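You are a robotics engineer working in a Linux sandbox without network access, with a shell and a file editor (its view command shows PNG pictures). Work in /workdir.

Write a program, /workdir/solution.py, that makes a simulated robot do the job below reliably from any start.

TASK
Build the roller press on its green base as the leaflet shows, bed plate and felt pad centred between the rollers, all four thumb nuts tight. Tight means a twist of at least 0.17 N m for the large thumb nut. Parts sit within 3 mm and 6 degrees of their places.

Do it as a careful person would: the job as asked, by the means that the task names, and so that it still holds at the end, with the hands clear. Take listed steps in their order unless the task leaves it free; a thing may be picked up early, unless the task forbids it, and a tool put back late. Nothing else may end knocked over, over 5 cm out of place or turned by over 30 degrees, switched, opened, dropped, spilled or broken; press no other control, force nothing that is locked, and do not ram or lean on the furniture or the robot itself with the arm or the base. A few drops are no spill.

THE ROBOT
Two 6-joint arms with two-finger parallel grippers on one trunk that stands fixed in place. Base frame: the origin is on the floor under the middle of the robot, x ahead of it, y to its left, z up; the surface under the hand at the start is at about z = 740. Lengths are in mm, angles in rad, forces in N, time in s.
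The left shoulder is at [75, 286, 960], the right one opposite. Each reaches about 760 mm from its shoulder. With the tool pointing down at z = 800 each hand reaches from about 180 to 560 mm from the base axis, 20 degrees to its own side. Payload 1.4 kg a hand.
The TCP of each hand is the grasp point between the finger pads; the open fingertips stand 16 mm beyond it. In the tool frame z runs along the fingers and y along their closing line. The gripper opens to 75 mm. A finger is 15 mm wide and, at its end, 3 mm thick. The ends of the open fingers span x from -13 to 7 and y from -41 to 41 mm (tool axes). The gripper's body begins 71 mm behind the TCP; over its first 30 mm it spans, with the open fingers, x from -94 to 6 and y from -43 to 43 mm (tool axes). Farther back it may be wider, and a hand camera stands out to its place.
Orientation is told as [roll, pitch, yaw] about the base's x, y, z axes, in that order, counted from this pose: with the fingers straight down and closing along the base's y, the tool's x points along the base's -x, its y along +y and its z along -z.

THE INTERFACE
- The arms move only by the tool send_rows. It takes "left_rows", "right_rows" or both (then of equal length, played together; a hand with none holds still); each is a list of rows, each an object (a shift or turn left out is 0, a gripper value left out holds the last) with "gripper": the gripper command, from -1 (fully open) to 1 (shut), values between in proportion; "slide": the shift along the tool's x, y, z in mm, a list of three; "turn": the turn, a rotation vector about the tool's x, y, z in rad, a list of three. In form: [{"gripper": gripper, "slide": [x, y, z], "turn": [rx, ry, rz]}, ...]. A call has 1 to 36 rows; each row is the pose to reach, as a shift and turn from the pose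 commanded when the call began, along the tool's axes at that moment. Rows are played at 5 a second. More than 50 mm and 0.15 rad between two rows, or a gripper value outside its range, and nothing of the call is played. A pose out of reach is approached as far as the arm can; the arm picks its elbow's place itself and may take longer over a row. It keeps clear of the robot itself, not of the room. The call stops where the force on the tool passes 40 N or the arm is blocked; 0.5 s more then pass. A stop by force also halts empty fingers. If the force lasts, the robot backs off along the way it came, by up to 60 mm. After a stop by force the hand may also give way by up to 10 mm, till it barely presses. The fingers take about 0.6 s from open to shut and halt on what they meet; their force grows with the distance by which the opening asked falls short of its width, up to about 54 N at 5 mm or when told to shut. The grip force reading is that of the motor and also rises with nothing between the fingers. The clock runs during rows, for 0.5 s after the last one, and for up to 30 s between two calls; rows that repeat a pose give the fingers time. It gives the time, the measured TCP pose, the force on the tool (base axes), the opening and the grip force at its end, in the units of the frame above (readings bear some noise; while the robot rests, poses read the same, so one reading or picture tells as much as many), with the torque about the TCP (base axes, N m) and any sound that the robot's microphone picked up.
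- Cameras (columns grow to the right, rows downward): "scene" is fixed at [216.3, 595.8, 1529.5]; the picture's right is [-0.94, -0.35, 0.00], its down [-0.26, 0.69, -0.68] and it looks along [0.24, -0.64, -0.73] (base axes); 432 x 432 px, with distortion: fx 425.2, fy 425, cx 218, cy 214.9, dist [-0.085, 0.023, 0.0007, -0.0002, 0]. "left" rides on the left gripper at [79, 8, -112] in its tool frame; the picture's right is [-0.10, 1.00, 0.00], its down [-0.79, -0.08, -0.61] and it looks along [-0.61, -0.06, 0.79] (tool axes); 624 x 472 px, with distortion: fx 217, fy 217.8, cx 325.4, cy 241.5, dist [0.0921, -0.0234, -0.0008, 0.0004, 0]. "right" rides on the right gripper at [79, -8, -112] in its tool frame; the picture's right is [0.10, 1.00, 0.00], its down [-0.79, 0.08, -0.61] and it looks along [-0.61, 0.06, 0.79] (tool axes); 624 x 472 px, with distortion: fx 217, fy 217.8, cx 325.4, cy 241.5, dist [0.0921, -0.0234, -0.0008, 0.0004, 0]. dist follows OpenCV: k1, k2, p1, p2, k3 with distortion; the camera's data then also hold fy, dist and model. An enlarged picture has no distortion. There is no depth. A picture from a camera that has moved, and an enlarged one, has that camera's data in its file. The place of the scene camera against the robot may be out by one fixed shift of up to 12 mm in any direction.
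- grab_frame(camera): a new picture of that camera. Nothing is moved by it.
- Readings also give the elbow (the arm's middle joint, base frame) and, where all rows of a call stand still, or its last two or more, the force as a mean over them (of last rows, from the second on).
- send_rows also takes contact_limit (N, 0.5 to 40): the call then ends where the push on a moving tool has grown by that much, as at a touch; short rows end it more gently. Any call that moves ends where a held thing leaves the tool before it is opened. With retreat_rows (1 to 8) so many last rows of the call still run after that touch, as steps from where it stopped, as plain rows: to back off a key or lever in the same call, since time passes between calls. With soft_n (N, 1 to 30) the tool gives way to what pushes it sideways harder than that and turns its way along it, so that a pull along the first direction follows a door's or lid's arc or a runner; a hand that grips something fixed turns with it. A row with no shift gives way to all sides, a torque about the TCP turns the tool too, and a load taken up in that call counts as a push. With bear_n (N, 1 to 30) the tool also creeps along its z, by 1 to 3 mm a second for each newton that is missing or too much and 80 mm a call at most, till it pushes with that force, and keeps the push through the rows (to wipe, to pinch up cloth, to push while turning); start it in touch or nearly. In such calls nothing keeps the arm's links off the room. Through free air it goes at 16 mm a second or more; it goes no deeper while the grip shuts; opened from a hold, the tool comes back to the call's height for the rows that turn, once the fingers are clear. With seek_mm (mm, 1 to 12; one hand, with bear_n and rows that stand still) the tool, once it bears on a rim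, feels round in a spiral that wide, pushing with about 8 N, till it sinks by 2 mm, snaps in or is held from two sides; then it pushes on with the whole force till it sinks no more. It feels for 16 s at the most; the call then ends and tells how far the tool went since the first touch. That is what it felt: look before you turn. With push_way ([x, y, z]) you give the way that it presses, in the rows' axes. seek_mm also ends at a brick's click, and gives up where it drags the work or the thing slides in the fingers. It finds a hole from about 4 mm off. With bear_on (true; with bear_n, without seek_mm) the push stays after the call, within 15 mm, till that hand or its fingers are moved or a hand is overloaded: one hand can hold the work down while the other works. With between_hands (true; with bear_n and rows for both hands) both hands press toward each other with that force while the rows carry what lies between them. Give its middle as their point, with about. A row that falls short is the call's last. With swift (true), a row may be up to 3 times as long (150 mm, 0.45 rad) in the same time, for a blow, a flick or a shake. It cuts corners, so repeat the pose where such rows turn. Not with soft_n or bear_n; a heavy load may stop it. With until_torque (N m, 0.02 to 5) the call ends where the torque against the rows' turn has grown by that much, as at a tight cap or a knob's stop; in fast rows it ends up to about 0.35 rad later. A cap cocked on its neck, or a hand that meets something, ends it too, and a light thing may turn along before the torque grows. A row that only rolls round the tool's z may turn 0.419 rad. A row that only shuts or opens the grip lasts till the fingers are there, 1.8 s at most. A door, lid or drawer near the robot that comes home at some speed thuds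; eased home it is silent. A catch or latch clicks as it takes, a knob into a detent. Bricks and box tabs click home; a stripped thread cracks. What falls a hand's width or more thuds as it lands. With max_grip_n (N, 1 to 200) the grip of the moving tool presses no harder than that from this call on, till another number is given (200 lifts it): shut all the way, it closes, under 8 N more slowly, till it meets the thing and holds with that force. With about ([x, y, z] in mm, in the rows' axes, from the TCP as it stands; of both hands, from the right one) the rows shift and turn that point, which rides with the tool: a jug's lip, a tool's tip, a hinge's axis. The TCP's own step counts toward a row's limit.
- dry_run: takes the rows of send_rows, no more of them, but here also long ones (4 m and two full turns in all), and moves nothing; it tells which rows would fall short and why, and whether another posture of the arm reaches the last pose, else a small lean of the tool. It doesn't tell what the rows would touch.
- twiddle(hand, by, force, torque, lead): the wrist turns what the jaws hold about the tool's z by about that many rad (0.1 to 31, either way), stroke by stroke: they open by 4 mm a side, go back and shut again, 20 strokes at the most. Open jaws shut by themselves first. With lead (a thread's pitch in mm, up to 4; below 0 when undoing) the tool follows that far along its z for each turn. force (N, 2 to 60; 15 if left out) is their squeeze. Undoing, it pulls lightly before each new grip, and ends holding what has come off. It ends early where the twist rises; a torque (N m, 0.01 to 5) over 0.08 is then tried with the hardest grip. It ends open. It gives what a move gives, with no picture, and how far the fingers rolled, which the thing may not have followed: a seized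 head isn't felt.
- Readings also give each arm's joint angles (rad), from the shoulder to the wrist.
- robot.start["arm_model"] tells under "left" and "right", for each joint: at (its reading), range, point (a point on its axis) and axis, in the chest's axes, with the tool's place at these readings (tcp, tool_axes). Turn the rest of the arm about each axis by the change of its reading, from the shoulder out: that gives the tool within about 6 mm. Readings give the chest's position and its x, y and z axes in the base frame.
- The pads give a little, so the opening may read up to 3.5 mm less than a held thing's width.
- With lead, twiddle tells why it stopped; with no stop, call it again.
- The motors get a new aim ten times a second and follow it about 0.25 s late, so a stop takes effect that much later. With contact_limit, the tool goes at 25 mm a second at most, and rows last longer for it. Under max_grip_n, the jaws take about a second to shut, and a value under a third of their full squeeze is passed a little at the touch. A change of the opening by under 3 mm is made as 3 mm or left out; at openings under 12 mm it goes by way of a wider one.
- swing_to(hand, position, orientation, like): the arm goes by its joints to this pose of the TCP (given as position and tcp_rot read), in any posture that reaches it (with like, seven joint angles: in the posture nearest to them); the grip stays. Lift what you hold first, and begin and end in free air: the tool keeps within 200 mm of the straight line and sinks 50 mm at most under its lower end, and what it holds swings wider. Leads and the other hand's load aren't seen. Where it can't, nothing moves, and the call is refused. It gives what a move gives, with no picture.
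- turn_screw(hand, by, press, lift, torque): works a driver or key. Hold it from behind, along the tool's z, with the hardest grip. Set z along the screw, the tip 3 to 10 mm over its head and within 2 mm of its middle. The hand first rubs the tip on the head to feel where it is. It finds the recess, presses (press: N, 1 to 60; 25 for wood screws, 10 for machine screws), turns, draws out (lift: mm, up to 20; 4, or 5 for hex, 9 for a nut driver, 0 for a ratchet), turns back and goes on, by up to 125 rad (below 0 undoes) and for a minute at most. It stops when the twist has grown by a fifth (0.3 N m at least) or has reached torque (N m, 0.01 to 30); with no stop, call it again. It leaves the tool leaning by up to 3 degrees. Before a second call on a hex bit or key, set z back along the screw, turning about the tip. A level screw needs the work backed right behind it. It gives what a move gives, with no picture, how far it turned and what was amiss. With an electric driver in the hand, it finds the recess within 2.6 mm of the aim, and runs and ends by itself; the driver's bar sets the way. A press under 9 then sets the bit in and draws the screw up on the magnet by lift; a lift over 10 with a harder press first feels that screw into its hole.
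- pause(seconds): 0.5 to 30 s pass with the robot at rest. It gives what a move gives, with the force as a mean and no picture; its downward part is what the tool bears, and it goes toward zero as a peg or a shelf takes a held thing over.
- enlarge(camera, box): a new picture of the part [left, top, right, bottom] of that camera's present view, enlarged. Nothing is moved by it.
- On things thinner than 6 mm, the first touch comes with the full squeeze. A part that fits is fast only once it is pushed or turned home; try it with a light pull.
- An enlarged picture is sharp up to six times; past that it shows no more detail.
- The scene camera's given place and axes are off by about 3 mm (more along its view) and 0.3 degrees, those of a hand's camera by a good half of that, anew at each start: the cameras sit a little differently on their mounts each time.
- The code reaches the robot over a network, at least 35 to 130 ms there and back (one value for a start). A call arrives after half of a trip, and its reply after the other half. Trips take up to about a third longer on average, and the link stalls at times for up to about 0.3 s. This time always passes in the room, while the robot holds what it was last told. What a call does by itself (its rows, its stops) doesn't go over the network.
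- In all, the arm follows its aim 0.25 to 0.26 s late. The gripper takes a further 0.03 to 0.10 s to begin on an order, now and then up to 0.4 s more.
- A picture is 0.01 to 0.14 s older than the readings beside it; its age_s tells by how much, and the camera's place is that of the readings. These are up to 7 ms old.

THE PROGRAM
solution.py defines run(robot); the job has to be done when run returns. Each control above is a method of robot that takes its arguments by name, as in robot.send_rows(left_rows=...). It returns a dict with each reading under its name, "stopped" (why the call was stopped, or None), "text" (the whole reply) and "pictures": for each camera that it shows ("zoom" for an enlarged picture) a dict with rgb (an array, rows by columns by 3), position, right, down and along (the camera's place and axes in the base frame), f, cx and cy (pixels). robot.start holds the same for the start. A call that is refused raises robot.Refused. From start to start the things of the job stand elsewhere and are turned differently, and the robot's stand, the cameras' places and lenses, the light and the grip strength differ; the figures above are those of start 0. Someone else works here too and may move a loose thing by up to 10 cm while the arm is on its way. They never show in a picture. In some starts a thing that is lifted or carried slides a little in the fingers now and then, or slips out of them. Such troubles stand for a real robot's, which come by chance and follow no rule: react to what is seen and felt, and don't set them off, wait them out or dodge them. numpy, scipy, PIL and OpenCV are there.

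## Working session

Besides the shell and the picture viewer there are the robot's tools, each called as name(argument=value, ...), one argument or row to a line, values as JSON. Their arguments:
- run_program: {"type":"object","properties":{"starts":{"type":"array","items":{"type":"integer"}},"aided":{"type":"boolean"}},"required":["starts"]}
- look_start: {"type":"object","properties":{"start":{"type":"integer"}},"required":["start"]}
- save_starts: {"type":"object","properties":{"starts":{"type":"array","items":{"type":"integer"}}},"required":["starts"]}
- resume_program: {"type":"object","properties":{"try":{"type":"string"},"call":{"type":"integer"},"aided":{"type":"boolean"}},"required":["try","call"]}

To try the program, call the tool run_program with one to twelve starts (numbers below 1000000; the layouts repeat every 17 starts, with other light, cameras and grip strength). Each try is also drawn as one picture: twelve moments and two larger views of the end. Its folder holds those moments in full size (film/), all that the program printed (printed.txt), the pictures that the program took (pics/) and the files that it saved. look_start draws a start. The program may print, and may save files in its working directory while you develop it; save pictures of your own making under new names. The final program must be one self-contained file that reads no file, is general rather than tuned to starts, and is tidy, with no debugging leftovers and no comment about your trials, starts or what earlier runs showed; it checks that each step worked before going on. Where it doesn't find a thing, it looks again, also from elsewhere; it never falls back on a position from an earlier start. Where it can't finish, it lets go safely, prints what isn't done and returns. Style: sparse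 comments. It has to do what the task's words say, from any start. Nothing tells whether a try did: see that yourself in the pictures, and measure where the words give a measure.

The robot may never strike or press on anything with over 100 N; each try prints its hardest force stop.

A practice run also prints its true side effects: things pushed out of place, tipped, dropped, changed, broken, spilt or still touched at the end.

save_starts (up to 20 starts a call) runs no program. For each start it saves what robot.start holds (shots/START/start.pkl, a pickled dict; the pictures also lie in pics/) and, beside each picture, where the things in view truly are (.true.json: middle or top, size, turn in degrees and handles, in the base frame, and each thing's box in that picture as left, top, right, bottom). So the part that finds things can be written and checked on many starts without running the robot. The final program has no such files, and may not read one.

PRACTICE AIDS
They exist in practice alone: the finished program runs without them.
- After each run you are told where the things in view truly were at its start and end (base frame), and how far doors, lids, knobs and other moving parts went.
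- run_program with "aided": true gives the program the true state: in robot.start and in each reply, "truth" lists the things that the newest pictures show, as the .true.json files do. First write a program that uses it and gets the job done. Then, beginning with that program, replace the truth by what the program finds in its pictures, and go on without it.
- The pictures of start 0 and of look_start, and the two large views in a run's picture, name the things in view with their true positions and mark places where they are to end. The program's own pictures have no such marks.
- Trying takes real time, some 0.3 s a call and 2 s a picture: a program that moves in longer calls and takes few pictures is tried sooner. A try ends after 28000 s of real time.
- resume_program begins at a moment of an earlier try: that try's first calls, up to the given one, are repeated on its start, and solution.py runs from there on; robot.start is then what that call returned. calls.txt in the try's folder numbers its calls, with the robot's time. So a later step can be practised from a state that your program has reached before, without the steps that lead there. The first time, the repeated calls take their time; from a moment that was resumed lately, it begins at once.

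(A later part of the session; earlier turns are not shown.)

```bash
cd /workdir && sed -n 265,336p src/e_arm.py; sed -n 1,102p src/f_planner.py
```

```text
        for arm, q in aims.items():
            arm.aim = q[i + len(rows) - 1]
            arm.note(reply)
            if reason:
                note('  STOPPED', reason[:70], arm.q, [l[-150:] for l in reply['text'].splitlines() if 'reach' in l])
                arm.other.note(reply)
                for one in (arm, arm.other):
                    one.aim, one.unsure = one.q, True
            if arm.held and (arm.width < arm.pinch - 4 or 'left the tool' in str(reason)):
                arm.pinch = 0.
                raise Trouble(f'the {arm.held.kind.name} slipped out of the fingers')
        if reason:
            return reason


def calibrate(arms, base, sights):
    """Fits the arms' faults and the base's place to the sights of the base. Gives the base's pose."""
    def misses(z):
        place = base @ shift(10 * z[:, 0], 10 * z[:, 1], 0) @ turn(Z, 0.05 * z[:, 2])
        out = [z]
        for k, arm in enumerate(arms):
            mine = [s[1:] for s in sights if s[0] is arm]
            if mine:
                q, way, seen, weight = (np.array(c) for c in zip(*mine))
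                faults = FAULTS + FAULT_DOUBT * z[:, None, 3 + 30 * k:33 + 30 * k].reshape(-1, 1, 5, 6)
                e = to_vector(inv(arm.camera(q, way, faults) @ seen) @ place[:, None])
                out.append((weight @ e[..., None]).reshape(len(z), -1))
        return np.hstack(out), place[0]

    z = np.concatenate([np.zeros(3)] + [((arm.faults - FAULTS) / FAULT_DOUBT).ravel() for arm in arms])
    for k in range(7):
        r, place = misses(np.vstack([z, z + 1e-4 * np.eye(len(z))]))
        J, trust = (r[1:] - r[0]).T / 1e-4, np.ones(r.shape[1])
        if k > 2:
            trust[len(z):] = np.repeat(1 / (1 + (r[0, len(z):].reshape(-1, 6) ** 2).sum(1) / 40), 6)
        z = z - np.linalg.solve(J.T @ (J * trust[:, None]), J.T @ (trust * r[0]))
    for k, arm in enumerate(arms):
        arm.faults = FAULTS + FAULT_DOUBT * z[3 + 30 * k:33 + 30 * k].reshape(5, 6)
    return place, norm(r[0, len(z):].reshape(-1, 6), axis=1)


def sight(arm, view, fit):
    spread = inv(fit.info + 1e-4 * np.eye(6)) + np.diag(np.square([.25, .25, .25, .0012, .0012, .0012]))
    return arm, arm.q, arm.way, inv(view.pose) @ fit.pose, np.linalg.cholesky(inv(spread)).T


def calibration_poses(arm, base, count):
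    """Postures that show the base and tell most about the arm's faults, in the order of a short tour."""
    rng, n = np.random.default_rng(0), 12000
    spot = turn(Y, rng.uniform(-.35, .35, n)) @ turn(X, rng.uniform(.5, .62, n))
    eye = (turn(Z, rng.uniform(-PI, PI, n)) @ turn(Y, rng.uniform(.15, .95, n)) @ shift(0, 0, rng.uniform(230, 340, n))
           @ turn(X, PI) @ turn(Z, rng.uniform(-PI, PI, n)))
    T = shift(*carry(base, [0, 0, 50])) @ eye @ inv(spot) @ inv(arm.mount)
    q, corners = arm.solve(T), carry(T, HAND_CORNERS)
    q = q[arm.allows(q, 0.15) & (corners[..., Z].min(1) > BOARD + 170) & (corners[..., X].min(1) > 170)
          & (arm.side * corners[..., Y].min(1) > -130) & (T[:, 2, 2] < -0.5) & (q[:, 2] > 1.15)][:300]
    nudged = FAULTS + FAULT_DOUBT * np.vstack([np.zeros(30), 1e-3 * np.eye(30)]).reshape(-1, 1, 5, 6)
    C = arm.camera(q, 0, nudged)
    J = np.moveaxis(to_vector(inv(base) @ C[1:] @ inv(C[0]) @ base) / 1e-3 / [.4, .4, .4, .002, .002, .002], 0, -1)
    info, tour = np.eye(30), [arm.q]
    for _ in range(count):
        gain = np.linalg.slogdet(np.eye(6) + J @ inv(info) @ np.swapaxes(J, 1, 2))[1]
        best = (gain - 0.6 * np.abs(q - tour[-1]).max(1)).argmax()
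        info = info + J[best].T @ J[best]
        tour.append(q[best])
        q, J = np.delete(q, best, 0), np.delete(J, best, 0)
    return tour[1:]


BASE_CORNERS = np.array([(x, y, 0) for x in (-105, 105) for y in (-58, 58)] + [(x, y, STUD_TOP) for x, y in STUDS])


# ---------------------------------------------------------------- planning

NEVER, HOVER, RELAY, STROKE_STEP = 1e6, 45., 4., PI / 24
GOOD = {PLATE: 8, FELT: 9, RED: 8}


def strain(arm, T):
    """What it costs to work at these tool poses: for a stretched arm, joints near their ends and lean."""
    q = arm.solve(T, sag=False)
    free = slack(q)
    return np.where(free > 0.08, 12 * np.maximum(1.2 - q[..., 2], 0) ** 2 + 5 * np.maximum(0.25 - free, 0)
                    + 1.5 * (1 + T[..., Z, Z]), NEVER)


def cramp(arm, T, width=75):
    """What it costs to come near the robot's own body."""
    q = arm.solve(T, sag=False)
    room = arm.room(q, width)
    return np.where((room > 6) & (slack(q) > 0.05), np.maximum(20 - room, 0) ** 2 / 50, NEVER)


def slant(T, point):
    """What it costs that the hand's camera sees a point from the side, which blurs its distance."""
    sight = carry(T, [79, 0, -112]) - point
    return np.minimum(1.5 * (sight[..., :2] ** 2).sum(-1) / np.maximum(sight[..., Z], 1) ** 2, 3)


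def rises(kind, seat):
    """Heights above its seat that a part passes on its way down over the studs."""
    return np.linspace(0, STUD_TOP + 8 - seat[Z, 3] + kind.half[Z], 5)


def pads(T):
    return carry(T, PADS)


def pinch_cost(gap):
    return np.where(gap > 1.5, np.maximum(8 - gap, 0) ** 2 / 12, NEVER)


def twisted(T, twist, point):
    """Poses turned by rotation vectors about points."""
    p = np.moveaxis(point, -1, 0)
    return shift(*p) @ to_pose(np.concatenate([0 * twist, twist], -1)) @ shift(*-p) @ T


def twists(T, skew, tilt):
    """Rotation vectors that turn the closing lines of these tool poses sideways and up."""
    up = tilt[:, None] * unit(np.cross(T[:, :3, Y], AXES[Z]))
    return to_vector(turn(Z, skew) @ to_pose(np.c_[0 * up, up]))[:, 3:]


def twist_cost(kind, G, width, skew, tilt):
    """What it costs that the fingers must turn a part their way; near its end it would escape."""
    needed = 9 / np.cos(skew) + width / 2 * np.abs(np.tan(skew)) + 2
    return 0.15 * width * (np.abs(skew) + np.abs(tilt)) + (skew != 0) * (1 + NEVER * (np.abs(pads(G)[:, X]) + needed > kind.half[X]))


class Stop:
    """A pose in which a part is taken or left, with the cost for each arm, twin of the part and grasp.
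    turns: by how much the fingers may close askew and aslant."""

    def __init__(self, arms, bench, part, pose, heights=(0, HOVER), drop=None, extra=0., turns=((0., 0.),)):
        self.arms, self.bench, self.part, self.pose, self.drop = arms, bench, part, pose, drop
        self.heights, kind = np.union1d(heights, [8]), part.kind
        R = pose @ kind.twins
        self.twins, self.grasps = np.tile(np.nonzero(R[:, Z, :3] @ kind.grasps[:, :3, Z].T < -0.45), len(turns))
        self.skews, tilts = np.repeat(turns, len(self.twins) // len(turns), 0).T
        T = R[self.twins] @ kind.grasps[self.grasps]
        self.twists = twists(T, self.skews, tilts)
        self.tools = twisted(T, self.twists, pads(T))
        self.widths = kind.widths[self.grasps]
        self.costs = np.array([np.maximum(strain(arm, self.tools), strain(arm, raised(self.tools, heights[-1]))) for arm in arms])
        self.costs += extra + twist_cost(kind, kind.grasps[self.grasps], self.widths, self.skews, tilts)
        some = tilts != 0
        higher = raised(T[some], 1 + np.abs(tilts * self.widths)[some] / 2)
        self.costs[:, some] += NEVER * (kind.insecurity(inv(R[self.twins[some]]) @ higher, kind.half)[1] < 8)
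        self.costs += slant(self.tools, pose[:3, 3]) * (0.3 if drop is None else 1) + NEVER * (self.widths > 60) * (drop is not None)
        for width in np.unique(kind.widths):
            some = (self.costs.min(0) < NEVER) & (self.widths == width)
            self.costs[:, some] += pinch_cost(bench.headroom(self.tools[some], width + 6))
        self.openings = np.zeros(len(self.tools))

    def best(self):
        table = np.full((len(self.arms), len(self.part.kind.grasps)), NEVER)
        for row, cost in zip(table, self.costs):
            np.minimum.at(row, self.grasps, cost)
        return table.ravel()

    def pinch(self, choice):
        """The grasp in the part's frame, with its width, the opening and the turn that the fingers give the part."""
        kind = self.part.kind
        return kind.grasps[self.grasps[choice]], self.widths[choice], self.openings[choice], self.twists[choice]

    def choose(self, a, grasp):
        return np.where(self.grasps == grasp, self.costs[a], 2 * NEVER).argmin()

    def check(self, rest):
        """Adds what a close look shows to the choices that promise most, given what the rest of the way costs."""
        total = (self.costs + rest.reshape(len(self.arms), -1)[:, self.grasps]).min(0) + NEVER * (self.openings > 0)
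        batch, kind = np.argsort(total)[:min(40, np.sum(total < total.min() + 2))], self.part.kind
        others, own = [t for t in self.bench.things if t is not self.part], [Thing(kind, self.pose)]
```

```bash
cd /workdir && cat src/g_finding.py src/c_vision.py
```

```text
# ---------------------------------------------------------------- finding things

LIKELY, SURE = 0.4, 0.6


def grid(z, step):
    """Points all over the part of the table that the arms can reach."""
    x, y = np.meshgrid(np.arange(170, 760, step), np.arange(-560, 700, step), indexing='ij')
    return np.stack([x, y, np.full(x.shape, z)], -1).astype(float)


def box_corners(middle, half):
    return np.asarray(middle) + np.array(list(itertools.product((1, -1), repeat=3))) * half


def spot_base(look):
    """Finds the base by its green; look gives a view that holds some points."""
    P = grid(BOARD + 20, 5)
    rgb = look(None).colours(P) + 8
    green = np.log(rgb[..., 1] / rgb[..., 0])
    green = np.nan_to_num(np.clip(green - np.nanpercentile(green, 75) - 0.15, 0, 0.3))
    middle = P.reshape(-1, 3)[cv2.GaussianBlur(green, (0, 0), 9).argmax()]
    view = look(box_corners(middle + [0, 0, 30], [150, 150, 60]))
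    poses = shift(middle[X], middle[Y], BOARD) @ turn(Z, np.arange(30) * PI / 30)
    fits = [Fit([view], BASE.shape, T, [30, 30, 15, .05, .05, .2]) for T in search(view, BASE.shape, poses, 50, keep=5)]
    fit = max(fits, key=lambda f: f.score, default=None)
    if fit and fit.score > 0.5:
        show(view, BASE, fit, (), 'spot')
        return shift(*fit.pose[:2, 3], BOARD) @ turn(Z, heading(fit.pose))


def wood_colour(views, base):
    ring = carry(base, [(x, y, 0) for x in range(-130, 131, 6) for y in range(-82, 83, 6) if abs(x) > 115 or abs(y) > 68])
    return np.nanmedian(np.hstack([v.colours(ring[None], [(BASE.shape, base, 2)]) for v in views])[0], 0)


def wood_votes(view, base):
    """For each point of the table: how much this view says that the board is there, and how much it says at all."""
    P = grid(BOARD, 3)
    wooden = likeness(view.tints(view.colours(P, [(BASE.shape, base, 3)])), np.array(WOOD))
    weight = np.isfinite(wooden) * ((view.eye[Z] - BOARD) * 300 / ((P - view.eye) ** 2).sum(-1)) ** 3
    return np.array([np.nan_to_num(wooden) * weight, weight])


def board_outline(votes):
    lead = cv2.resize(votes[0] / (votes[1] + 1e-9), None, fx=3, fy=3)
    mask = cv2.morphologyEx((cv2.GaussianBlur(lead, (0, 0), 3) > 0.45).astype(np.uint8), cv2.MORPH_OPEN, np.ones((25, 25)))
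    largest = max(cv2.findContours(mask, cv2.RETR_EXTERNAL, cv2.CHAIN_APPROX_SIMPLE)[0], key=cv2.contourArea)
    a, b, c, _ = cv2.boxPoints(cv2.minAreaRect(largest))[:, ::-1] + grid(0, 3)[0, 0, :2] - 1
    return shift(*(a + c) / 2, BOARD) @ turn(Z, np.arctan2(*(b - a)[::-1])), np.array([norm(b - a), norm(c - b)]) / 2


def blobs(view, bench):
    """Patches that are neither board nor table nor a known thing, as their points and tints."""
    P = grid(BOARD + 3, 3)
    tints = view.tints(view.colours(P, [(t.kind.shape, t.pose, 5) for t in bench.parts()]))
    inward, seen = bench.inward(P), np.isfinite(tints[..., 2])
    on, off = (norm(tints[..., :2] - back, axis=2) / width for back, width in (((0, 0), 0.12), ((-.19, -.26), 0.075)))
    light = np.clip(np.nan_to_num(tints[..., 2], nan=-0.2) * 50 + 200, 0, 255).astype(np.uint8)
    contrast = np.abs(light - cv2.medianBlur(light, 21).astype(float)) / 14
    odd = np.where(inward > 0, np.maximum(on, contrast * (inward > 8)), np.maximum(off, contrast * (inward < -8))) > 1
    odd &= seen & (inward > -70) & (norm(P[..., :2] - view.eye[:2], axis=2) < 0.8 * (view.eye[Z] - BOARD))
    odd &= bench.inward(P + [36, 0, 0]) > np.where(P[..., X] < bench.board[X, 3] - bench.half.min(), 0, -NEVER)
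    count, labels = cv2.connectedComponents((cv2.GaussianBlur(odd.astype(np.float32), (0, 0), 1.5) > 0.55).astype(np.uint8))
    found = sorted((labels == k for k in range(1, count)), key=lambda m: -m.sum())
    return [(P[m], tints[m]) for m in found if m.sum() >= 6]


def lying_ways(kind, spot, bench):
    """Poses in which a part may lie at a spot: flat, or leaning on the board's edge."""
    inward, flat, leaning = bench.inward(spot), [], []
    uphill = unit(np.array([bench.inward(spot + e) - bench.inward(spot - e) for e in AXES]))
    for rest in kind.rests:
        alike = np.sum((rest @ kind.twins)[:, Z, :3] @ rest[Z, :3] > 0.999)
        radius = norm(carry(rest, kind.corners)[:, :2], axis=1).max()
        count = int(2 * PI / alike * radius / 5.5) + 1
        turned = turn(Z, np.arange(count) * 2 * PI / alike / count) @ rest
        levels = [BOARD + 6 * (kind in PROPPED)] * int(inward > -25) + [TABLE] * int(inward < 25)
        flat += [shift(*spot[:2], z) @ T for z in levels for T in turned]
        for lean in (0.15, 0.3, 0.45) if abs(inward) < radius + 15 and rest[Z, 3] < 20 else ():
            for T in to_pose(np.r_[0, 0, 0, lean * np.cross(uphill, AXES[Z])]) @ turned:
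                P = carry(T, kind.corners)
                if 7 < np.ptp(P @ uphill) * np.sin(lean) < 26:
                    leaning.append(shift(*spot[:2], TABLE - P[:, Z].min()) @ T)
    return flat, leaning


def support(view, shape, T, others):
    """How well edges on all sides bear out a pose, from 0 to 1, and the edges found less those missed."""
    _, uv, n, w = view.edges(shape, T, others)
    if len(uv) < 12:
        return np.zeros(2)
    offset, clear = view.match(uv, n, 1.2)
    hit = np.minimum(1, 2 * clear) * (np.abs(offset) < 1.2)
    r = np.linalg.svd(uv - uv.mean(0), full_matrices=False)[0] * np.sqrt(len(uv))
    J = np.c_[n, n[:, :1] * r, n[:, 1:] * r]
    found, possible = (J.T @ (J * k[:, None]) / w.sum() + 0.01 * np.eye(6) for k in (w * hit, w))
    weakest = np.linalg.eigvals(np.linalg.solve(possible, found)).real.min()
    return np.array([0.7 * w @ hit / w.sum() + 0.3 * weakest, w @ (hit - 0.4)])


def judge(view, kind, T, others):
    """The support of a pose, lessened where the colour is wrong."""
    tints = view.tints(view.colours(carry(T, kind.core)[None], others)[0])
    seen = np.isfinite(tints[:, 0])
    if seen.mean() < 0.6:
        return np.zeros(2)
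    return support(view, kind.shape, T, others) * min(1, likeness(tints[seen], kind.colour).mean() / 0.35)


def best_fit(view, shape, starts, doubt, others):
    """The best supported of the fits from several poses; the first of these is the one expected."""
    fits = [Fit([view], shape, T, doubt, others, (5, 3, 2, 1.5, 1.2), starts[0]) for T in starts]
    return max(fits, key=lambda f: support(view, shape, f.pose, others)[0]) if len(fits) > 1 else fits[0]


def settle(view, thing, others, reach=0.):
    """Fits a thing that lies flat, or one that leans, from a rough pose."""
    kind, T, up = thing.kind, thing.pose, np.abs(thing.pose[Z, :3])
    height = 8 if kind in PROPPED and T[Z, 3] > BOARD + kind.half[Z] + 1 else 1 if thing.flat else 6
    doubt = np.r_[20 - (20 - height) * up, 0.015 + 0.2 * np.maximum(up, 0.7 * (not thing.flat))]
    starts = [T]
    if reach:
        starts += search(view, kind.shape, spun(T, np.linspace(-6, 6, 9) / max(kind.radius, 30)), reach, others, 2)
        spread = np.r_[np.minimum(doubt[:3] / 2, 1.4 * reach), 5 * doubt[3:] * reach / max(kind.radius, 30)]
        starts += scatter(view, kind.shape, T, spread, others, 4)
    return best_fit(view, kind.shape, starts, doubt, others)


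def grounded(view, bench, thing):
    """The pose of a leaning or sunken thing, slid along the line of sight till it stands on the ground."""
    P = carry(thing.pose, thing.kind.cloud[:, :3]) - thing.kind.cloud[:, 3:] * AXES[Z]
    foot, sight = P[P[:, Z].argmin()], view.eye - thing.pose[:3, 3]
    aloft = foot[Z] - (BOARD if bench.inward(foot) > 8 else TABLE)
    slide = aloft < 1.5 if thing.kind in PROPPED else not thing.flat and aloft < 5
    return shift(*-aloft * slide * sight / sight[Z]) @ thing.pose


def recognise(view, kind, spot, reach, bench, others):
    """The best fit of a part near a spot: its rating, the weight of its edges and the thing."""
    view = view.coarser(kind.detail * norm(spot - view.eye) / view.f)
    suits, found = likeness(view.tints(cv2.blur(view.rgb.astype(np.float32), (3, 3))), kind.colour), []
    for flat, poses in zip((True, False), lying_ways(kind, spot, bench)):
        fits = [settle(view, Thing(kind, T, flat), others) for T in search(view, kind.shape, poses, reach, others, 6, kind.core, suits)]
        for fit in sorted(fits, key=lambda f: -f.score)[:2]:
            T = settle(view, Thing(kind, fit.pose, flat), others, 4).pose
            sides = [(*judge(view, kind, U, others), U) for U in [T, T @ turn(X, PI)][:1 + (kind in (BLACK, BRASS))]]
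            rating, weight, T = max(sides, key=lambda s: s[1] + 2 * s[2][Z, Z])
            aloft, ends = -bench.sunk(kind, T), carry(T, 0.9 * kind.corners)
            propped = flat and kind in PROPPED
            unlikely = not flat or abs(T[Z, X]) > 0.9 and kind is not SPACER or abs(T[Z, Z]) < 0.5 and kind is NUT
            rating -= 0.05 * (unlikely + max(-3 - aloft, aloft - 3 - 10 * propped, 0))
            if not (view.inside(view.project(ends)) & view.free(ends)).all():
                rating = min(rating, LIKELY + 0.01)
            found.append((rating, weight / kind.detail, Thing(kind, grounded(view, bench, Thing(kind, T, flat)), flat)))
    return max(found, key=lambda f: f[0], default=(0., 0., None))


def scan(wide, look, bench, wanted, hints, blind=None):
    """Adds to the bench the wanted parts that a view shows, and to the hints those that are in doubt.
    look gives a close view of some points; blind is a place to try even if nothing stands out there."""
    tried, earlier = [], list(hints)
    while wanted:
        kinds = [k for k in KINDS if k in wanted]
        spots = [(P.mean(0), 2 * norm(P - P.mean(0), axis=1).max() + 8, tints) for P, tints in blobs(wide, bench)]
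        spots = [(p, size, [k for k in kinds if k.half.max() < size < 4 * k.half.max() + 100
                            and likeness(tints, k.colour).sum() * 9 > 0.1 * np.sort(2 * k.half)[::2].prod()])
                 for p, size, tints in spots] + [(blind, 300, kinds)] * (blind is not None)
        for spot, size, kinds in spots:
            if kinds and all(norm(spot - p) > 8 for p in tried):
                tried.append(spot)
                spot = spot + (wide.eye - spot) * 12 / (wide.eye - spot)[Z]
                reaches = [np.clip(size / 2 - k.half.max(), 8, 45) + 14 for k in kinds]
                view = look(box_corners(spot, [max(k.radius + r for k, r in zip(kinds, reaches))] * 2 + [10]))
                found = [recognise(view, k, spot, r, bench, blockers(view, bench.parts())) for k, r in zip(kinds, reaches)]
                rating, _, thing = max(found, key=lambda f: (f[0] > LIKELY) * f[1] + f[0])
                note('    blob', spot[:2].round(), round(size), [k.name[:7] for k in kinds], '%.2f' % rating, thing and thing.kind.name)
                if rating > LIKELY + 0.02:
                    rating += 0.1 * sum(t.kind is thing.kind and norm((t.pose - thing.pose)[:3, 3]) < 5 for _, t in earlier)
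                if rating >= SURE:
                    thing.rating = rating
                    bench.add(thing)
                    wanted.remove(thing.kind)
                    break
                if rating > LIKELY:
                    hints.append((rating, thing))
        else:
            break


def blockers(view, things):
    return [(t.kind.shape, t.pose, 0.5) for t in things
            if view.inside(view.project(t.pose[:3, 3]), -1.5 * t.kind.radius * view.f / norm(t.pose[:3, 3] - view.eye))]


# ---------------------------------------------------------------- pictures

class View:
    """An undistorted picture with the place of its camera and the things that block its sight."""

    def __init__(self, picture, pose, blockers=(), wood=None):
        self.rgb, self.pose, self.blockers, self.wood = picture['rgb'], pose, list(blockers), wood
        self.f, self.centre = picture['f'], np.array([picture['cx'], picture['cy']])
        self.size = np.array(self.rgb.shape[1::-1])
        self.tone = np.sqrt(self.rgb.astype(np.float32) + 4)
        smooth = cv2.GaussianBlur(self.tone, (0, 0), 0.9)
        self.gx, self.gy = cv2.Scharr(smooth, -1, 1, 0) / 32, cv2.Scharr(smooth, -1, 0, 1) / 32
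        self.noise = float(np.median(norm(self.gx[::3, ::3], axis=2))) + 0.01
        self.maps = {}

    @property
    def eye(self):
        return self.pose[:3, 3]

    def coarser(self, scale):
        if scale > 0.85:
            return self
        cx, cy = (self.centre + 0.5) * scale - 0.5
        rgb = cv2.resize(self.rgb, None, fx=scale, fy=scale, interpolation=cv2.INTER_AREA)
        return View(dict(rgb=rgb, f=self.f * scale, cx=cx, cy=cy), self.pose, self.blockers, self.wood)

    def pixels(self, P):
        return self.centre + self.f * P[..., :2] / np.maximum(P[..., 2:], 1)

    def project(self, P):
        return self.pixels(carry(inv(self.pose), P))

    def inside(self, uv, margin=3):
        return ((uv > margin) & (uv < self.size - 1 - margin)).all(-1)

    def tints(self, rgb):
        """Redness, yellowness and brightness as against the board's wood."""
        r, g, b = np.moveaxis(np.log((rgb + 4) / (self.wood + 4)), -1, 0)
        return np.stack([r - g, g - b, g], -1)

    def colours(self, P, others=()):
        """The picture's colours at a grid of points; not a number where these are out of sight."""
        flat = P.reshape(-1, 3)
        uv = self.project(flat).astype(np.float32)
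        seen = self.inside(uv, 1) & (self.rgb.max(2) > 0)[tuple(np.clip(uv.round().astype(int), 0, self.size - 1).T[::-1])]
        seen[seen] = self.free(flat[seen], others)
        rgb = cv2.remap(self.rgb.astype(np.float32), uv.reshape(P.shape[:2] + (2,)), None, cv2.INTER_LINEAR)
        return np.where(seen.reshape(P.shape[:2] + (1,)), rgb, np.nan)

    def free(self, P, others=()):
        seen = np.ones(len(P), bool)
        for shape, T, grow in self.blockers + list(others):
            back = inv(T)
            seen &= ~shape.hides(carry(back, self.eye), carry(back, P), grow)
        return seen

    def edges(self, shape, T, others=(), spacing=5):
        """The visible edge points of a shape: own coordinates, pixels, normals in the picture, weights."""
        eye = carry(inv(T), self.eye)
        P, D = shape.outline(eye, max(1., spacing * norm(eye) / self.f))
        M = inv(self.pose) @ T
        C, D = carry(M, P), D @ M[:3, :3].T
        uv = self.pixels(C)
        t = D[:, :2] - (uv - self.centre) / self.f * D[:, 2:]
        weight = norm(t, axis=1)
        keep = np.flatnonzero((C[:, 2] > 15) & (weight > 0.15) & self.inside(uv))
        keep = keep[~shape.hides(eye, P[keep]) & self.free(carry(T, P[keep]), others)]
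        t = unit(t[keep])
        return P[keep], uv[keep], np.c_[-t[:, 1], t[:, 0]], np.minimum(1, weight[keep])

    def match(self, uv, normal, spread):
        """How far along each normal the likeliest edge lies, and how clear it is."""
        reach = int(2 * spread + 1.5)
        steps = np.arange(-reach - 1, reach + 2)
        along = np.c_[normal[:, 1], -normal[:, 0]]
        gx = gy = 0
        for side in (-1.5, 0, 1.5):
            at = ((uv + side * along)[:, None] + steps[:, None] * normal[:, None]).astype(np.float32)
            gx = gx + cv2.remap(self.gx, at, None, cv2.INTER_LINEAR) / 3
            gy = gy + cv2.remap(self.gy, at, None, cv2.INTER_LINEAR) / 3
        across, askew = (norm(gx * n[:, 0, None, None] + gy * n[:, 1, None, None], axis=2) for n in (normal, along))
        a, b, c = across[:, :-2], across[:, 1:-1], across[:, 2:]
        clear = np.maximum(b - 1.5 * askew[:, 1:-1] - self.noise, 0) * ((b >= a) & (b > c))
        clear /= clear + 4 * self.noise
        offset = steps[1:-1] + np.clip(0.5 * (a - c) / np.minimum(a - 2 * b + c, -1e-9), -1, 1)
        best = np.arange(len(uv)), (clear * np.sqrt(b) * np.exp(-0.5 * (steps[1:-1] / spread) ** 2)).argmax(1)
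        return offset[best], clear[best]

    def edge_maps(self, blur):
        """Edge strength for twelve directions."""
        if blur not in self.maps:
            smooth = cv2.GaussianBlur(self.tone, (0, 0), max(0.9, 0.4 * blur))
            gx, gy = cv2.Scharr(smooth, -1, 1, 0) / 32, cv2.Scharr(smooth, -1, 0, 1) / 32
            xx, yy, xy = (cv2.transform(a * b, np.ones((1, 3))) for a, b in ((gx, gx), (gy, gy), (gx, gy)))
            floor, maps = float(np.median(np.sqrt(xx + yy)[::3, ::3])) + 0.01, []
            for k in range(12):
                c, s = float(np.cos(k * PI / 12)), float(np.sin(k * PI / 12))
                across = np.maximum(xx * (c * c) + yy * (s * s) + xy * (2 * c * s), 0)
                e = np.maximum(np.sqrt(across) - 2 * np.sqrt(np.maximum(xx + yy - across, 0)) - floor, 0)
                maps.append(cv2.GaussianBlur(e / (e + 4 * floor), (0, 0), blur / 2))
            self.maps[blur] = np.array(maps)
        return self.maps[blur]

    def cells(self, u, v):
        return tuple(np.clip(np.round(c).astype(int), 0, size - 1) for c, size in zip((v, u), self.size[::-1]))

    def edginess(self, u, v, normal, blur):
        """Edge strength at some pixels; the first axis counts the edge points, which have these normals."""
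        way = np.round(np.arctan2(normal[:, 1], normal[:, 0]) * 12 / PI).astype(int) % 12
        return self.edge_maps(blur)[(way.reshape((-1,) + (1,) * (u.ndim - 1)),) + self.cells(u, v)]

    def slide(self, uv, normal, reach, blur, tinted=None):
        """The shift in the picture that lays these edge points best on edges, and its score.
        tinted: points within the outline, and a map of where the colour suits them."""
        steps = np.arange(-(reach // blur), reach // blur + 1) * blur

        def shifted(points):
            return points[:, 0, None, None] + steps, points[:, 1, None, None] + steps[:, None]

        score = self.edginess(*shifted(uv), normal, blur).mean(0)
        if tinted:
            score = score * (0.3 + tinted[1][self.cells(*shifted(tinted[0]))].mean(0))
        i, j = np.unravel_index(score.argmax(), score.shape)
        return score[i, j], steps[[j, i]]


class Fit:
    """The pose of a shape, fitted to the edges in some views.
    doubt: how far it may stray, in its own axes or in those of the pose about."""

    def __init__(self, views, shape, T, doubt=None, others=(), spreads=(8, 5, 3, 2, 1.5, 1.2), guess=None, about=None):
        first, self.score, self.count, self.info = T if guess is None else guess, 0., 0, np.eye(6) * 1e-4
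        hold = np.diag(np.full(6, 1e-4) if doubt is None else 1 / np.square(doubt))
        if about is not None:
            A = to_vector(inv(about) @ first @ to_pose(1e-4 * np.eye(6)) @ inv(first) @ about) / 1e-4
            hold = A @ hold @ A.T
        for spread in spreads:
            seen = []
            for view in views:
                P, uv, n, w = view.edges(shape, T, others)
                if len(P) > 3:
                    offset, clear = view.match(uv, n, spread)
                    seen.append((view, P, n, (n * uv).sum(1) + offset, clear, w))
            for k in range(3 if seen else 0):
                self.info, pull, hits, total = np.zeros((6, 6)), np.zeros(6), 0, 0
                for view, P, n, goal, clear, w in seen:
                    M = inv(view.pose) @ T
                    C = carry(M, P)
                    miss = goal - (n * view.pixels(C)).sum(1)
                    a = np.c_[n, -(n * C[:, :2]).sum(1) / C[:, 2]] * view.f / C[:, 2:] @ M[:3, :3]
                    J = np.c_[a, np.cross(P, a)]
                    trust = w * clear / (1 + (miss / (0.6 * spread * 0.8 ** k)) ** 2) ** 2
                    self.info += J.T @ (J * trust[:, None])
                    pull += J.T @ (trust * miss)
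                    hits, total = hits + w @ (np.minimum(1, 2 * clear) * (np.abs(miss) < 1.2)), total + w.sum()
                self.score, self.count = hits / total, total
                T = T @ to_pose(np.linalg.solve(self.info + hold, pull + hold @ to_vector(inv(T) @ first)))
        self.pose = T


def sweep(view, shape, T, reach, roll, others=(), keep=3):
    """Poses that fit best when the camera's aim is off by up to reach (px) and roll."""
    P, uv, n, _ = view.edges(shape, T, others, 9)
    if len(P) < 12:
        return []
    middle, found = carry(T, P.mean(0)), []
    sight, distance = unit(middle - view.eye), norm(middle - view.eye)
    span = norm(uv - uv.mean(0), axis=1).max()
    blur = int(np.clip(reach / 14, 2, 7))
    step = 1.5 * blur / span
    for angle in np.arange(-int(roll / step), int(roll / step) + 1) * step:
        for scale in (1 - step, 1, 1 + step) if roll > 0.05 else (1,):
            about = shift(*(view.eye + sight * distance * scale)) @ to_pose(np.r_[0, 0, 0, angle * sight])
            U = about @ shift(*-middle) @ T
            moved = view.project(carry(U, P))
            score, d = view.slide(moved, n, int(reach), blur)
            a, b = (unit(view.pose[:3, :3] @ np.r_[moved.mean(0) + e - view.centre, view.f]) for e in (0, d))
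            found.append((score, shift(*view.eye) @ to_pose(np.r_[0, 0, 0, np.cross(a, b)]) @ shift(*-view.eye) @ U))
    return [U for _, U in sorted(found, key=lambda f: -f[0])[:keep]]


def search(view, shape, poses, reach, others=(), keep=3, core=None, suits=None):
    """The best of these poses, each shifted level by up to reach (mm) to where it fits the picture."""
    found = []
    for T in poses:
        P, uv, n, _ = view.edges(shape, T, others, 7)
        if len(P) >= 8:
            middle = carry(T, P.mean(0))
            pixels = reach * view.f / norm(middle - view.eye)
            tinted = None if core is None else (view.project(carry(T, core)), suits)
            score, d = view.slide(uv, n, int(pixels), int(np.clip(pixels / 10, 2, 5)), tinted)
            ray = view.pose[:3, :3] @ np.r_[view.project(middle) + d - view.centre, view.f]
            found.append((score, shift(*(view.eye + ray * (middle - view.eye)[Z] / ray[Z] - middle)) @ T))
    return [U for _, U in sorted(found, key=lambda f: -f[0])[:keep]]


def scatter(view, shape, T, spread, others=(), keep=5):
    """Poses near a given one that fit the picture best, all unlike each other. spread: how far to look, in its own axes."""
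    P, _, n, w = view.edges(shape, T, others, 9)
    if len(P) < 8:
        return []
    U = T @ to_pose(RNG.uniform(-1, 1, (2500, 6)) * spread)
    for blur, count in ((5, 25), (2, keep)):
        uv = view.project(carry(U, P))
        score, best = w @ view.edginess(*uv.T, n, blur), []
        for _ in range(count):
            best.append(U[score.argmax()])
            score[np.abs(((uv - uv[score.argmax()]) * n).sum(-1)).mean(1) < 0.5 * blur + 0.5] = 0
        U = (np.array(best)[:, None] @ to_pose(RNG.normal(0, 0.1, (count, 100, 6)) * spread)).reshape(-1, 4, 4)
    return best
```

```bash
cd /workdir && sed -n 1,340p src/h_builder.py
```

```text
# ---------------------------------------------------------------- the work

# How far above its seat a part meets its guides, if these are not the studs, and how finely it is set down.
ENTRY = {DRIVE: 21, PLAIN: 13, PLATE: 6, FELT: 0}
BED = np.array([(x, y, 63) for x in (-110, -95, -60, 60, 95, 110) for y in (-22, 0, 22)])
SLOP = {DRIVE: (2, .7), PLAIN: (2, .7), PLATE: (.5, 1), FELT: (.5, .5)}


class Builder:
    def __init__(self, robot):
        self.robot, self.arms = robot, [Arm(robot, name) for name in ('left', 'right')]
        self.arms[0].other, self.arms[1].other = self.arms[::-1]
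        self.base = Thing(BASE, shift(500, 50, BOARD) @ turn(Z, PI / 2))
        self.bench = Bench([self.base], self.base.pose, np.array([900., 900]))
        self.built, self.missing, self.last_seen = {}, [kind for kind, _ in STEPS], []
        self.turned, self.tight, self.base_lost = {}, set(), False

    # Moving

    def travel(self, arm, goal, grip=None, **options):
        for other in self.arms:
            if other is not arm and np.abs(other.q - other.parked()).max() > 0.15:
                self.drive(other, other.parked(), hold=0)
        self.drive(arm, goal, grip, **options)

    def drive(self, arm, goal, grip=None, **options):
        if slack(goal) < -0.08:
            raise Trouble(f'the {arm.name} arm does not reach there')
        if arm.unsure:
            arm.swing(arm.ease())
        arm.bias, goal = BIAS, goal.clip(LOW + 0.04, HIGH - 0.04)
        reason = arm.glide(arm.route(goal, self.bench, grip), grip=grip, **options)
        if reason:
            raise Trouble(f'the {arm.name} arm did not get there: {reason}')
        if options.get('hold') != 0 and (np.abs(arm.aim - arm.ease()) > 2 * LAG + 0.012).any():
            note('  DESYNC', (arm.aim - arm.ease()) * 1000)
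            arm.swing(arm.ease())
            arm.glide([goal])

    def look_at(self, points, distance):
        """Brings a camera over these points; gives its arm, if either can."""
        for arm in sorted(self.arms, key=lambda a: a.side * (30 - points[:, Y].mean())):
            for q in arm.vantages(points, self.bench, distance)[:1]:
                self.travel(arm, q, 75)
                return arm

    # Looking

    def find_base(self):
        pose = spot_base(lambda points: scene_view(self.robot, points))
        for x, y in itertools.product((480, 380), (50, 200, -100)):
            if pose is None:
                arm = self.look_at(np.array([[x, y, BOARD]]), 380)
                pose = arm and spot_base(arm.look)
        if pose is None:
            raise Trouble('the base is nowhere to be seen')
        self.move_base(pose @ turn(Z, PI * (pose[:2, X] @ self.base.pose[:2, X] < 0)))
        self.base_lost = False

    def move_base(self, pose):
        self.base.pose = shift(*pose[:2, 3], BOARD) @ turn(Z, heading(pose))
        for part, seat in self.built.items():
            part.pose = self.base.pose @ seat

    def calibrate(self):
        """Learns the faults of the arms from sights of the base."""
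        sights = []
        for arm in self.arms:
            seen = 0
            for q in calibration_poses(arm, self.base.pose, 14):
                self.travel(arm, q, hold=3)
                view = arm.look(carry(self.base.pose, BASE_CORNERS), margin=40 if seen < 2 else 12)
                reach, roll, keep = ((0.22, 0.2, 6), (0.15, 0.2, 6), (0.15, 0.04, 3), (0.07, 0.04, 3))[min(seen, 3)]
                fit = max((Fit([view], BASE.shape, T) for T in sweep(view, BASE.shape, self.base.pose, reach * view.f, roll, keep=keep)),
                          key=lambda f: f.score, default=None)
                if fit and fit.score > 0.62:
                    sights.append(sight(arm, view, fit))
                    self.base.pose, misses = calibrate(self.arms, self.base.pose, sights)
                    seen += 1
                note('    calib', arm.name, fit and fit.score)
                if seen == 9:
                    break
            if seen < 6:
                raise Trouble(f'the {arm.name} camera does not make out the base')
        note(' misses', misses.max(), self.base.pose[:3, 3], heading(self.base.pose))

    def lookouts(self):
        offsets = [(60, 100), (-130, 100), (-130, 320), (40, 320)]
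        return [self.base.pose[:3, 3] + [x, side * y, 0] for side in (-1, 1) for x, y in offsets]

    def survey(self):
        """Finds the board and all loose parts afresh."""
        self.bench.things = [t for t in self.bench.things if t not in self.loose()]
        self.missing, self.bench.clutter = [kind for kind, _ in STEPS[len(self.built):]], 90
        views, places = {arm: [] for arm in self.arms}, self.lookouts()
        for place in places:
            arm = self.look_at(place[None], 370)
            if arm:
                views[arm].append(arm.look())
        votes = 0
        for arm, mine in views.items():
            arm.wood = wood_colour(mine, self.base.pose)
            for view in mine:
                view.wood = arm.wood
                votes += wood_votes(view, self.base.pose)
        self.bench.board, self.bench.half = board_outline(votes)
        self.search(places[::-1])
        self.bench.clutter = 0

    def search(self, places, expected=False):
        """Looks for the missing parts: at these places, where there are hints, then all over the table."""
        bench, hints, visits = self.bench, [], []
        P = grid(BOARD, 90).reshape(-1, 3)
        rest = sorted(P[bench.inward(P) > -55], key=lambda p: norm(p - places[0]))
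        rest = [(p[None], None) for p in self.lookouts()] + [(p[None], p) for p in rest]
        places = [(p[None], p if expected else None) for p in places]
        while self.missing:
            open_hints = [(rating, t) for rating, t in hints if t.kind in self.missing
                          and sum(norm(t.pose[:3, 3] - p) < 25 for p in visits) < 2
                          and min(u.gap(t.kind, t.pose, 3) for u in bench.parts()) > -4]
            if places:
                points, blind = places.pop(0)
            elif open_hints:
                thing = max(open_hints, key=lambda h: h[0])[1]
                points, blind = carry(thing.pose, thing.kind.corners), thing.pose[:3, 3]
                visits.append(blind)
            elif rest:
                points, blind = rest.pop(0)
            else:
                return note(' NOT FOUND', [kind.name for kind in self.missing])
            note('  look', points.mean(0), blind is not None, [k.name[:7] for k in self.missing[:5]], len(self.missing))
            arm = self.look_at(points, 340 if blind is None else 290)
            if arm:
                scan(arm.look(), lambda points: arm.look(points, detail=2.2), bench, self.missing, hints, blind)

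    def refit(self, arm, part):
        """Fits a part that should lie where it was last seen. Gives how far off it was."""
        kind = part.kind
        view = arm.look(carry(part.pose, kind.corners * (1 + 12 / kind.half)), detail=1.3 * kind.detail)
        view = view.coarser(1.3 * kind.detail * norm(part.pose[:3, 3] - view.eye) / view.f)
        others = blockers(view, [t for t in self.bench.parts() if t is not part])
        fit = settle(view, part, others, 10)
        rating = judge(view, kind, fit.pose, others)[0]
        show(view, kind, fit, others, 'refit')
        note('   refit', fit.score, rating, (fit.pose - part.pose)[:3, 3], to_vector(inv(part.pose) @ fit.pose)[3:])
        if max(rating, fit.score - 0.2) < LIKELY:
            self.take_off(part)
            self.lose(part)
            raise Trouble(f'the {kind.name} is not where it was')
        before, part.pose = part.pose, grounded(view, self.bench, Thing(kind, fit.pose, part.flat))
        return norm((part.pose - before)[:3, 3])

    def inspect(self, arm, skew=0.):
        """Fits the held part where it sits in the fingers."""
        kind, T = arm.held.kind, arm.tool() @ arm.held.pose
        view = arm.look(carry(T, kind.corners * (1 + 8 / kind.half)), detail=1.5 * kind.detail)
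        view = view.coarser(1.5 * kind.detail * norm(T[:3, 3] - view.eye) / view.f)
        tool = arm.tool()
        T, pivot = tool @ arm.held.pose, tool @ shift(*PADS)
        doubt = np.array([0.3 + 5 * abs(skew), 0.5, 0.3, 0.012, 0.02, 0.012 + 0.2 * abs(skew)])
        fit = Fit([view], kind.shape, T, doubt, about=pivot)
        slid = pivot @ turn(Y, np.linspace(-0.3, 0.3, 13)) @ inv(pivot) @ T
        starts = search(view, kind.shape, [*slid, *spun(T, np.linspace(0, -skew, 5), pads(tool))], 7, keep=3)
        across = np.abs(arm.held.pose[Y, :3])
        for U in starts + scatter(view, kind.shape, T, np.r_[(1 - across) * min(kind.radius / 5, 14), 0.08 * across], keep=2):
            other = Fit([view], kind.shape, U, doubt * [6, 2, 6, 1, 4, 1], guess=T, about=pivot)
            fit = other if other.score > fit.score + 0.05 else fit
        show(view, kind, fit, (), 'held')
        note('   held', fit.score, *np.split(to_vector(inv(T) @ fit.pose), 2), arm.width)
        if fit.score > 0.45:
            arm.held.pose = inv(tool) @ fit.pose

    def sight_base(self, arm, part=None):
        """Where the base is, as this hand sees it from here, and that view."""
        B = self.base.pose
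        view = arm.look(carry(B, np.vstack([BASE_CORNERS] + [BED] * (len(self.built) > 2))))
        others = blockers(view, [t for t in self.bench.things if t is not self.base] + [part] * bool(part))
        for poses, reach, doubt in (([B], 7, [2, 2, 1.5, .005, .005, .008]),
                                    (spun(B, np.linspace(-.2, .2, 11)), 40, [30, 30, 1.5, .005, .005, .2])):
            fit = max((Fit([view], BASE.shape, T, doubt, others, guess=B)
                       for T in search(view, BASE.shape, poses, reach, others, 2) + [B]), key=lambda f: f.score)
            show(view, BASE, fit, others, 'base')
            note('   base', fit.score, *np.split(to_vector(inv(B) @ fit.pose), 2))
            if fit.score > 0.5:
                if norm(carry(fit.pose, BASE.corners) - carry(B, BASE.corners), axis=1).max() > 6:
                    self.move_base(fit.pose)
                return fit.pose, view
        self.base_lost = True
        raise Trouble('the base is not where it was')

    # Handling

    def take_off(self, part):
        """Takes a part off the bench's list; its stand stays."""
        self.bench.things.remove(part)
        kind, p = part.kind, part.pose[:3, 3]
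        if kind in PROPPED and 1 < p[Z] - BOARD - kind.half[Z] < 14:
            stand = PROPPED[kind]
            self.bench.things.append(Thing(stand, shift(*p[:2], BOARD + stand.half[Z]) @ turn(Z, heading(part.pose))))

    def lose(self, part):
        self.missing.append(part.kind)
        self.last_seen.append(np.r_[part.pose[:2, 3], BOARD])

    def pick(self, arm, part, grasp, width, opening, twist):
        kind, skew = part.kind, twist[Z]

        def tool():
            return twisted(part.pose @ grasp, twist, pads(part.pose @ grasp))

        self.travel(arm, arm.solve(lifted(tool(), HOVER)), opening)
        self.refit(arm, part)
        T, tip = tool(), np.array([0, 0, 12.])
        above = carry(part.pose, kind.cloud[:, :3])[:, Z].max() - carry(T, hand_points(opening))[:, Z].min() + 4
        across = np.clip((opening - width) / 8, 0.4, 1.5)
        arm.glide(arm.solve(lifted(T, np.array([HOVER - 10, above]))), step=20)
        arm.align(lifted(T, above), tip, [across, 1.5, 3, .03, .03, .02], heading(T, Y))
        arm.line(T, step=12)
        arm.align(T, tip, [2, 2, 1.2, .04, .04, .04], tries=3)
        arm.grip(0, max_grip_n=kind.squeeze)
        note('   gripped', arm.width, arm.get('gripper_force'), *np.split(to_vector(inv(T) @ arm.tool()), 2))
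        self.take_off(part)
        if not -4 < arm.width - width < 3 + 25 * norm(twist):
            arm.grip(opening)
            self.lose(part)
            raise Trouble(f'the fingers missed the {kind.name}')
        held = inv(grasp)
        held[[X, Z], 3] = (inv(arm.tool()) @ T @ held)[[X, Z], 3]
        arm.held, arm.load, arm.pinch = Thing(kind, held), kind.mass, min(arm.width, width)
        arm.line(raised(arm.tool(), HOVER), step=20)
        self.inspect(arm, skew)

    def release(self, arm, part, opening, height):
        part.pose, part.flat = arm.tool() @ arm.held.pose, True
        arm.held, arm.load = None, 0.
        self.bench.things.append(part)
        arm.grip(opening)
        T = arm.tool()
        arm.glide(arm.solve(raised(T, np.linspace(0, height, 6)[1:])), step=16)

    def set_down(self, arm, part, T, opening):
        """Lowers the tool to a pose at which the held part stands on the board, and lets go."""
        arm.line(T, step=12)
        arm.align(T, arm.held.pose[:3, 3], [5, 5, 1, .03, .03, .2], tries=3)
        level = T @ arm.held.pose
        self.release(arm, part, opening, HOVER)
        part.pose = shift(*(part.pose - level)[:2, 3], self.bench.sunk(part.kind, level)) @ level

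    def put(self, arm, part, stop, choice):
        """Sets the held part down on the board."""
        twin = part.kind.twins[stop.twins[choice]]
        place = stop.pose @ twin
        self.travel(arm, arm.solve(raised(place @ inv(arm.held.pose), HOVER)))
        self.inspect(arm)
        self.set_down(arm, part, place @ inv(arm.held.pose), stop.openings[choice])
        part.pose = part.pose @ inv(twin)

    def mount(self, arm, part, stop, choice, seat):
        """Brings the held part to its seat on the base."""
        kind, seat = part.kind, seat @ part.kind.twins[stop.twins[choice]]
        top = STUD_TOP + kind.half[Z] - seat[Z, 3]
        entry, bottom = max(ENTRY.get(kind, top), stop.drop), np.r_[0, 0, -kind.half[Z]] @ seat[:3, :3]
        slop = np.array([.45, .45, 2.5, .015, .015, 0.5 if kind in (SPACER, NUT) else .01])

        def tool(height):
            return raised(B @ seat, height) @ inv(arm.held.pose)

        def height():
            return carry(inv(B) @ arm.tool() @ arm.held.pose, bottom)[Z] + kind.half[Z] - seat[Z, 3]

        def off():
            return to_vector(inv(B @ seat) @ arm.tool() @ arm.held.pose)[:2]

        def enter(aside):
            dip = jacobian(chain(arm.q + arm.faults[0]), carry(inv(arm.foot) @ arm.tool(), point))[:3, 1]
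            sight = unit((carry(arm.tool(), point) - arm.camera()[:3, 3])[:2])
            over = shift(*(4 * dip[:2] / dip[Z] + aside * sight)) @ tool(entry + 4)
            miss = arm.align(over, point, slop)
            check(self, arm, part, 'aligned')
            goal = max(entry - 9, stop.drop)
            arm.nudge(np.array([0, (goal - height()) / dip[Z], 0, 0, 0, 0]))
            note('   entered', miss, height() - entry, off())
            if goal + 3 < height() > entry - 5:
                self.wiggle(arm, shift(*aside * sight) @ tool(height() - 7), point, kind not in (SPACER, NUT))
                note('   WIGGLED', height() - entry, off())
            while height() < goal + 6 and goal > stop.drop:
                goal = max(goal - (12 if height() > entry - 7 else 32), stop.drop)
                arm.line(tool(goal), step=14)
                if height() > goal + 6:
                    self.wiggle(arm, tool(max(goal - 2, height() - 12)), point, kind not in (SPACER, NUT))
                    arm.line(tool(goal), step=14)
                    note('   WIGGLED again', goal, height(), off())
            return height() < stop.drop + min(6, entry - stop.drop - 2)

        B = self.base.pose
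        self.travel(arm, arm.solve(tool(top + 22)))
        for aside in (0, 2, -2, 0, 4, -4):
            arm.line(tool(top + 6), step=12)
            self.inspect(arm)
            B, _ = self.sight_base(arm, Thing(kind, arm.tool() @ arm.held.pose))
            point = carry(arm.held.pose, bottom)
            if entry < top or norm(off()) > 6:
                arm.line(tool(top + 6), step=12)
                arm.align(tool(top + 6), point, 2.5 * slop, tries=2)
                arm.line(tool(entry + 4 * (entry > stop.drop)), step=12)
            if entry == stop.drop or enter(aside):
                break
        else:
            raise Trouble(f'the {kind.name} does not go to its seat')
        if kind in SLOP:
            arm.align(tool(max(stop.drop, 2)), point, np.r_[SLOP[kind], 1.5, .02, .02, .02], heading(B))
        note('   seated', height() - stop.drop, off(), ((arm.aim - arm.ease()) * 1000).round())
        self.release(arm, part, stop.openings[choice], top + 15 - stop.drop)
        part.pose = raised(self.base.pose @ seat, THREAD * (kind is NUT))
        check(self, arm, part, 'released')

    def wiggle(self, arm, T, point, twist):
        """Leads the held part round in a widening spiral about a pose that lies beyond what it rests on."""
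        t = np.linspace(0, 6 * PI, 37)[1:]
        r = np.minimum(1 + t / 4.5, 4)
        path = shift(r * np.cos(t), r * np.sin(t)) @ spun(T, 0.025 * twist * np.sin(2.4 * t), carry(T, point))
        arm.glide(arm.solve(path), step=3.2)

    def measure(self, arm, part, view, B):
        """The pose on the base of a part that sits near its seat, or None if the view doesn't tell."""
        kind, T = part.kind, B @ inv(self.base.pose) @ part.pose
        others = [(t.kind.shape, B @ inv(self.base.pose) @ t.pose, 0.3) for t in (self.base, *self.built) if t is not part]
        doubt = np.array([22, 8, .05, .001, .001, .1] if kind in SHEETS else [1.5, 1.5, 1.5, .03, .03, .03])
        starts = [T] + search(view, kind.shape, [T], 8, others, 1) + scatter(view, kind.shape, T, doubt, others, 8)
        fit = best_fit(view, kind.shape, starts, doubt, others)
        show(view, kind, fit, others, 'verify')
        note('   measure', fit.score, support(view, kind.shape, fit.pose, others)[0], fit.count, *np.split(to_vector(inv(T) @ fit.pose), 2))
        return inv(B) @ fit.pose if fit.score > 0.45 and fit.count > 15 else None

    def verify(self, arm, part, seat):
        """Makes sure that a part sits on the base."""
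        kind, meant, place = part.kind, inv(self.base.pose) @ part.pose, None
        for attempt in range(3):
            if attempt:
                arm = self.look_at(carry(part.pose, kind.corners), 240) or arm
```

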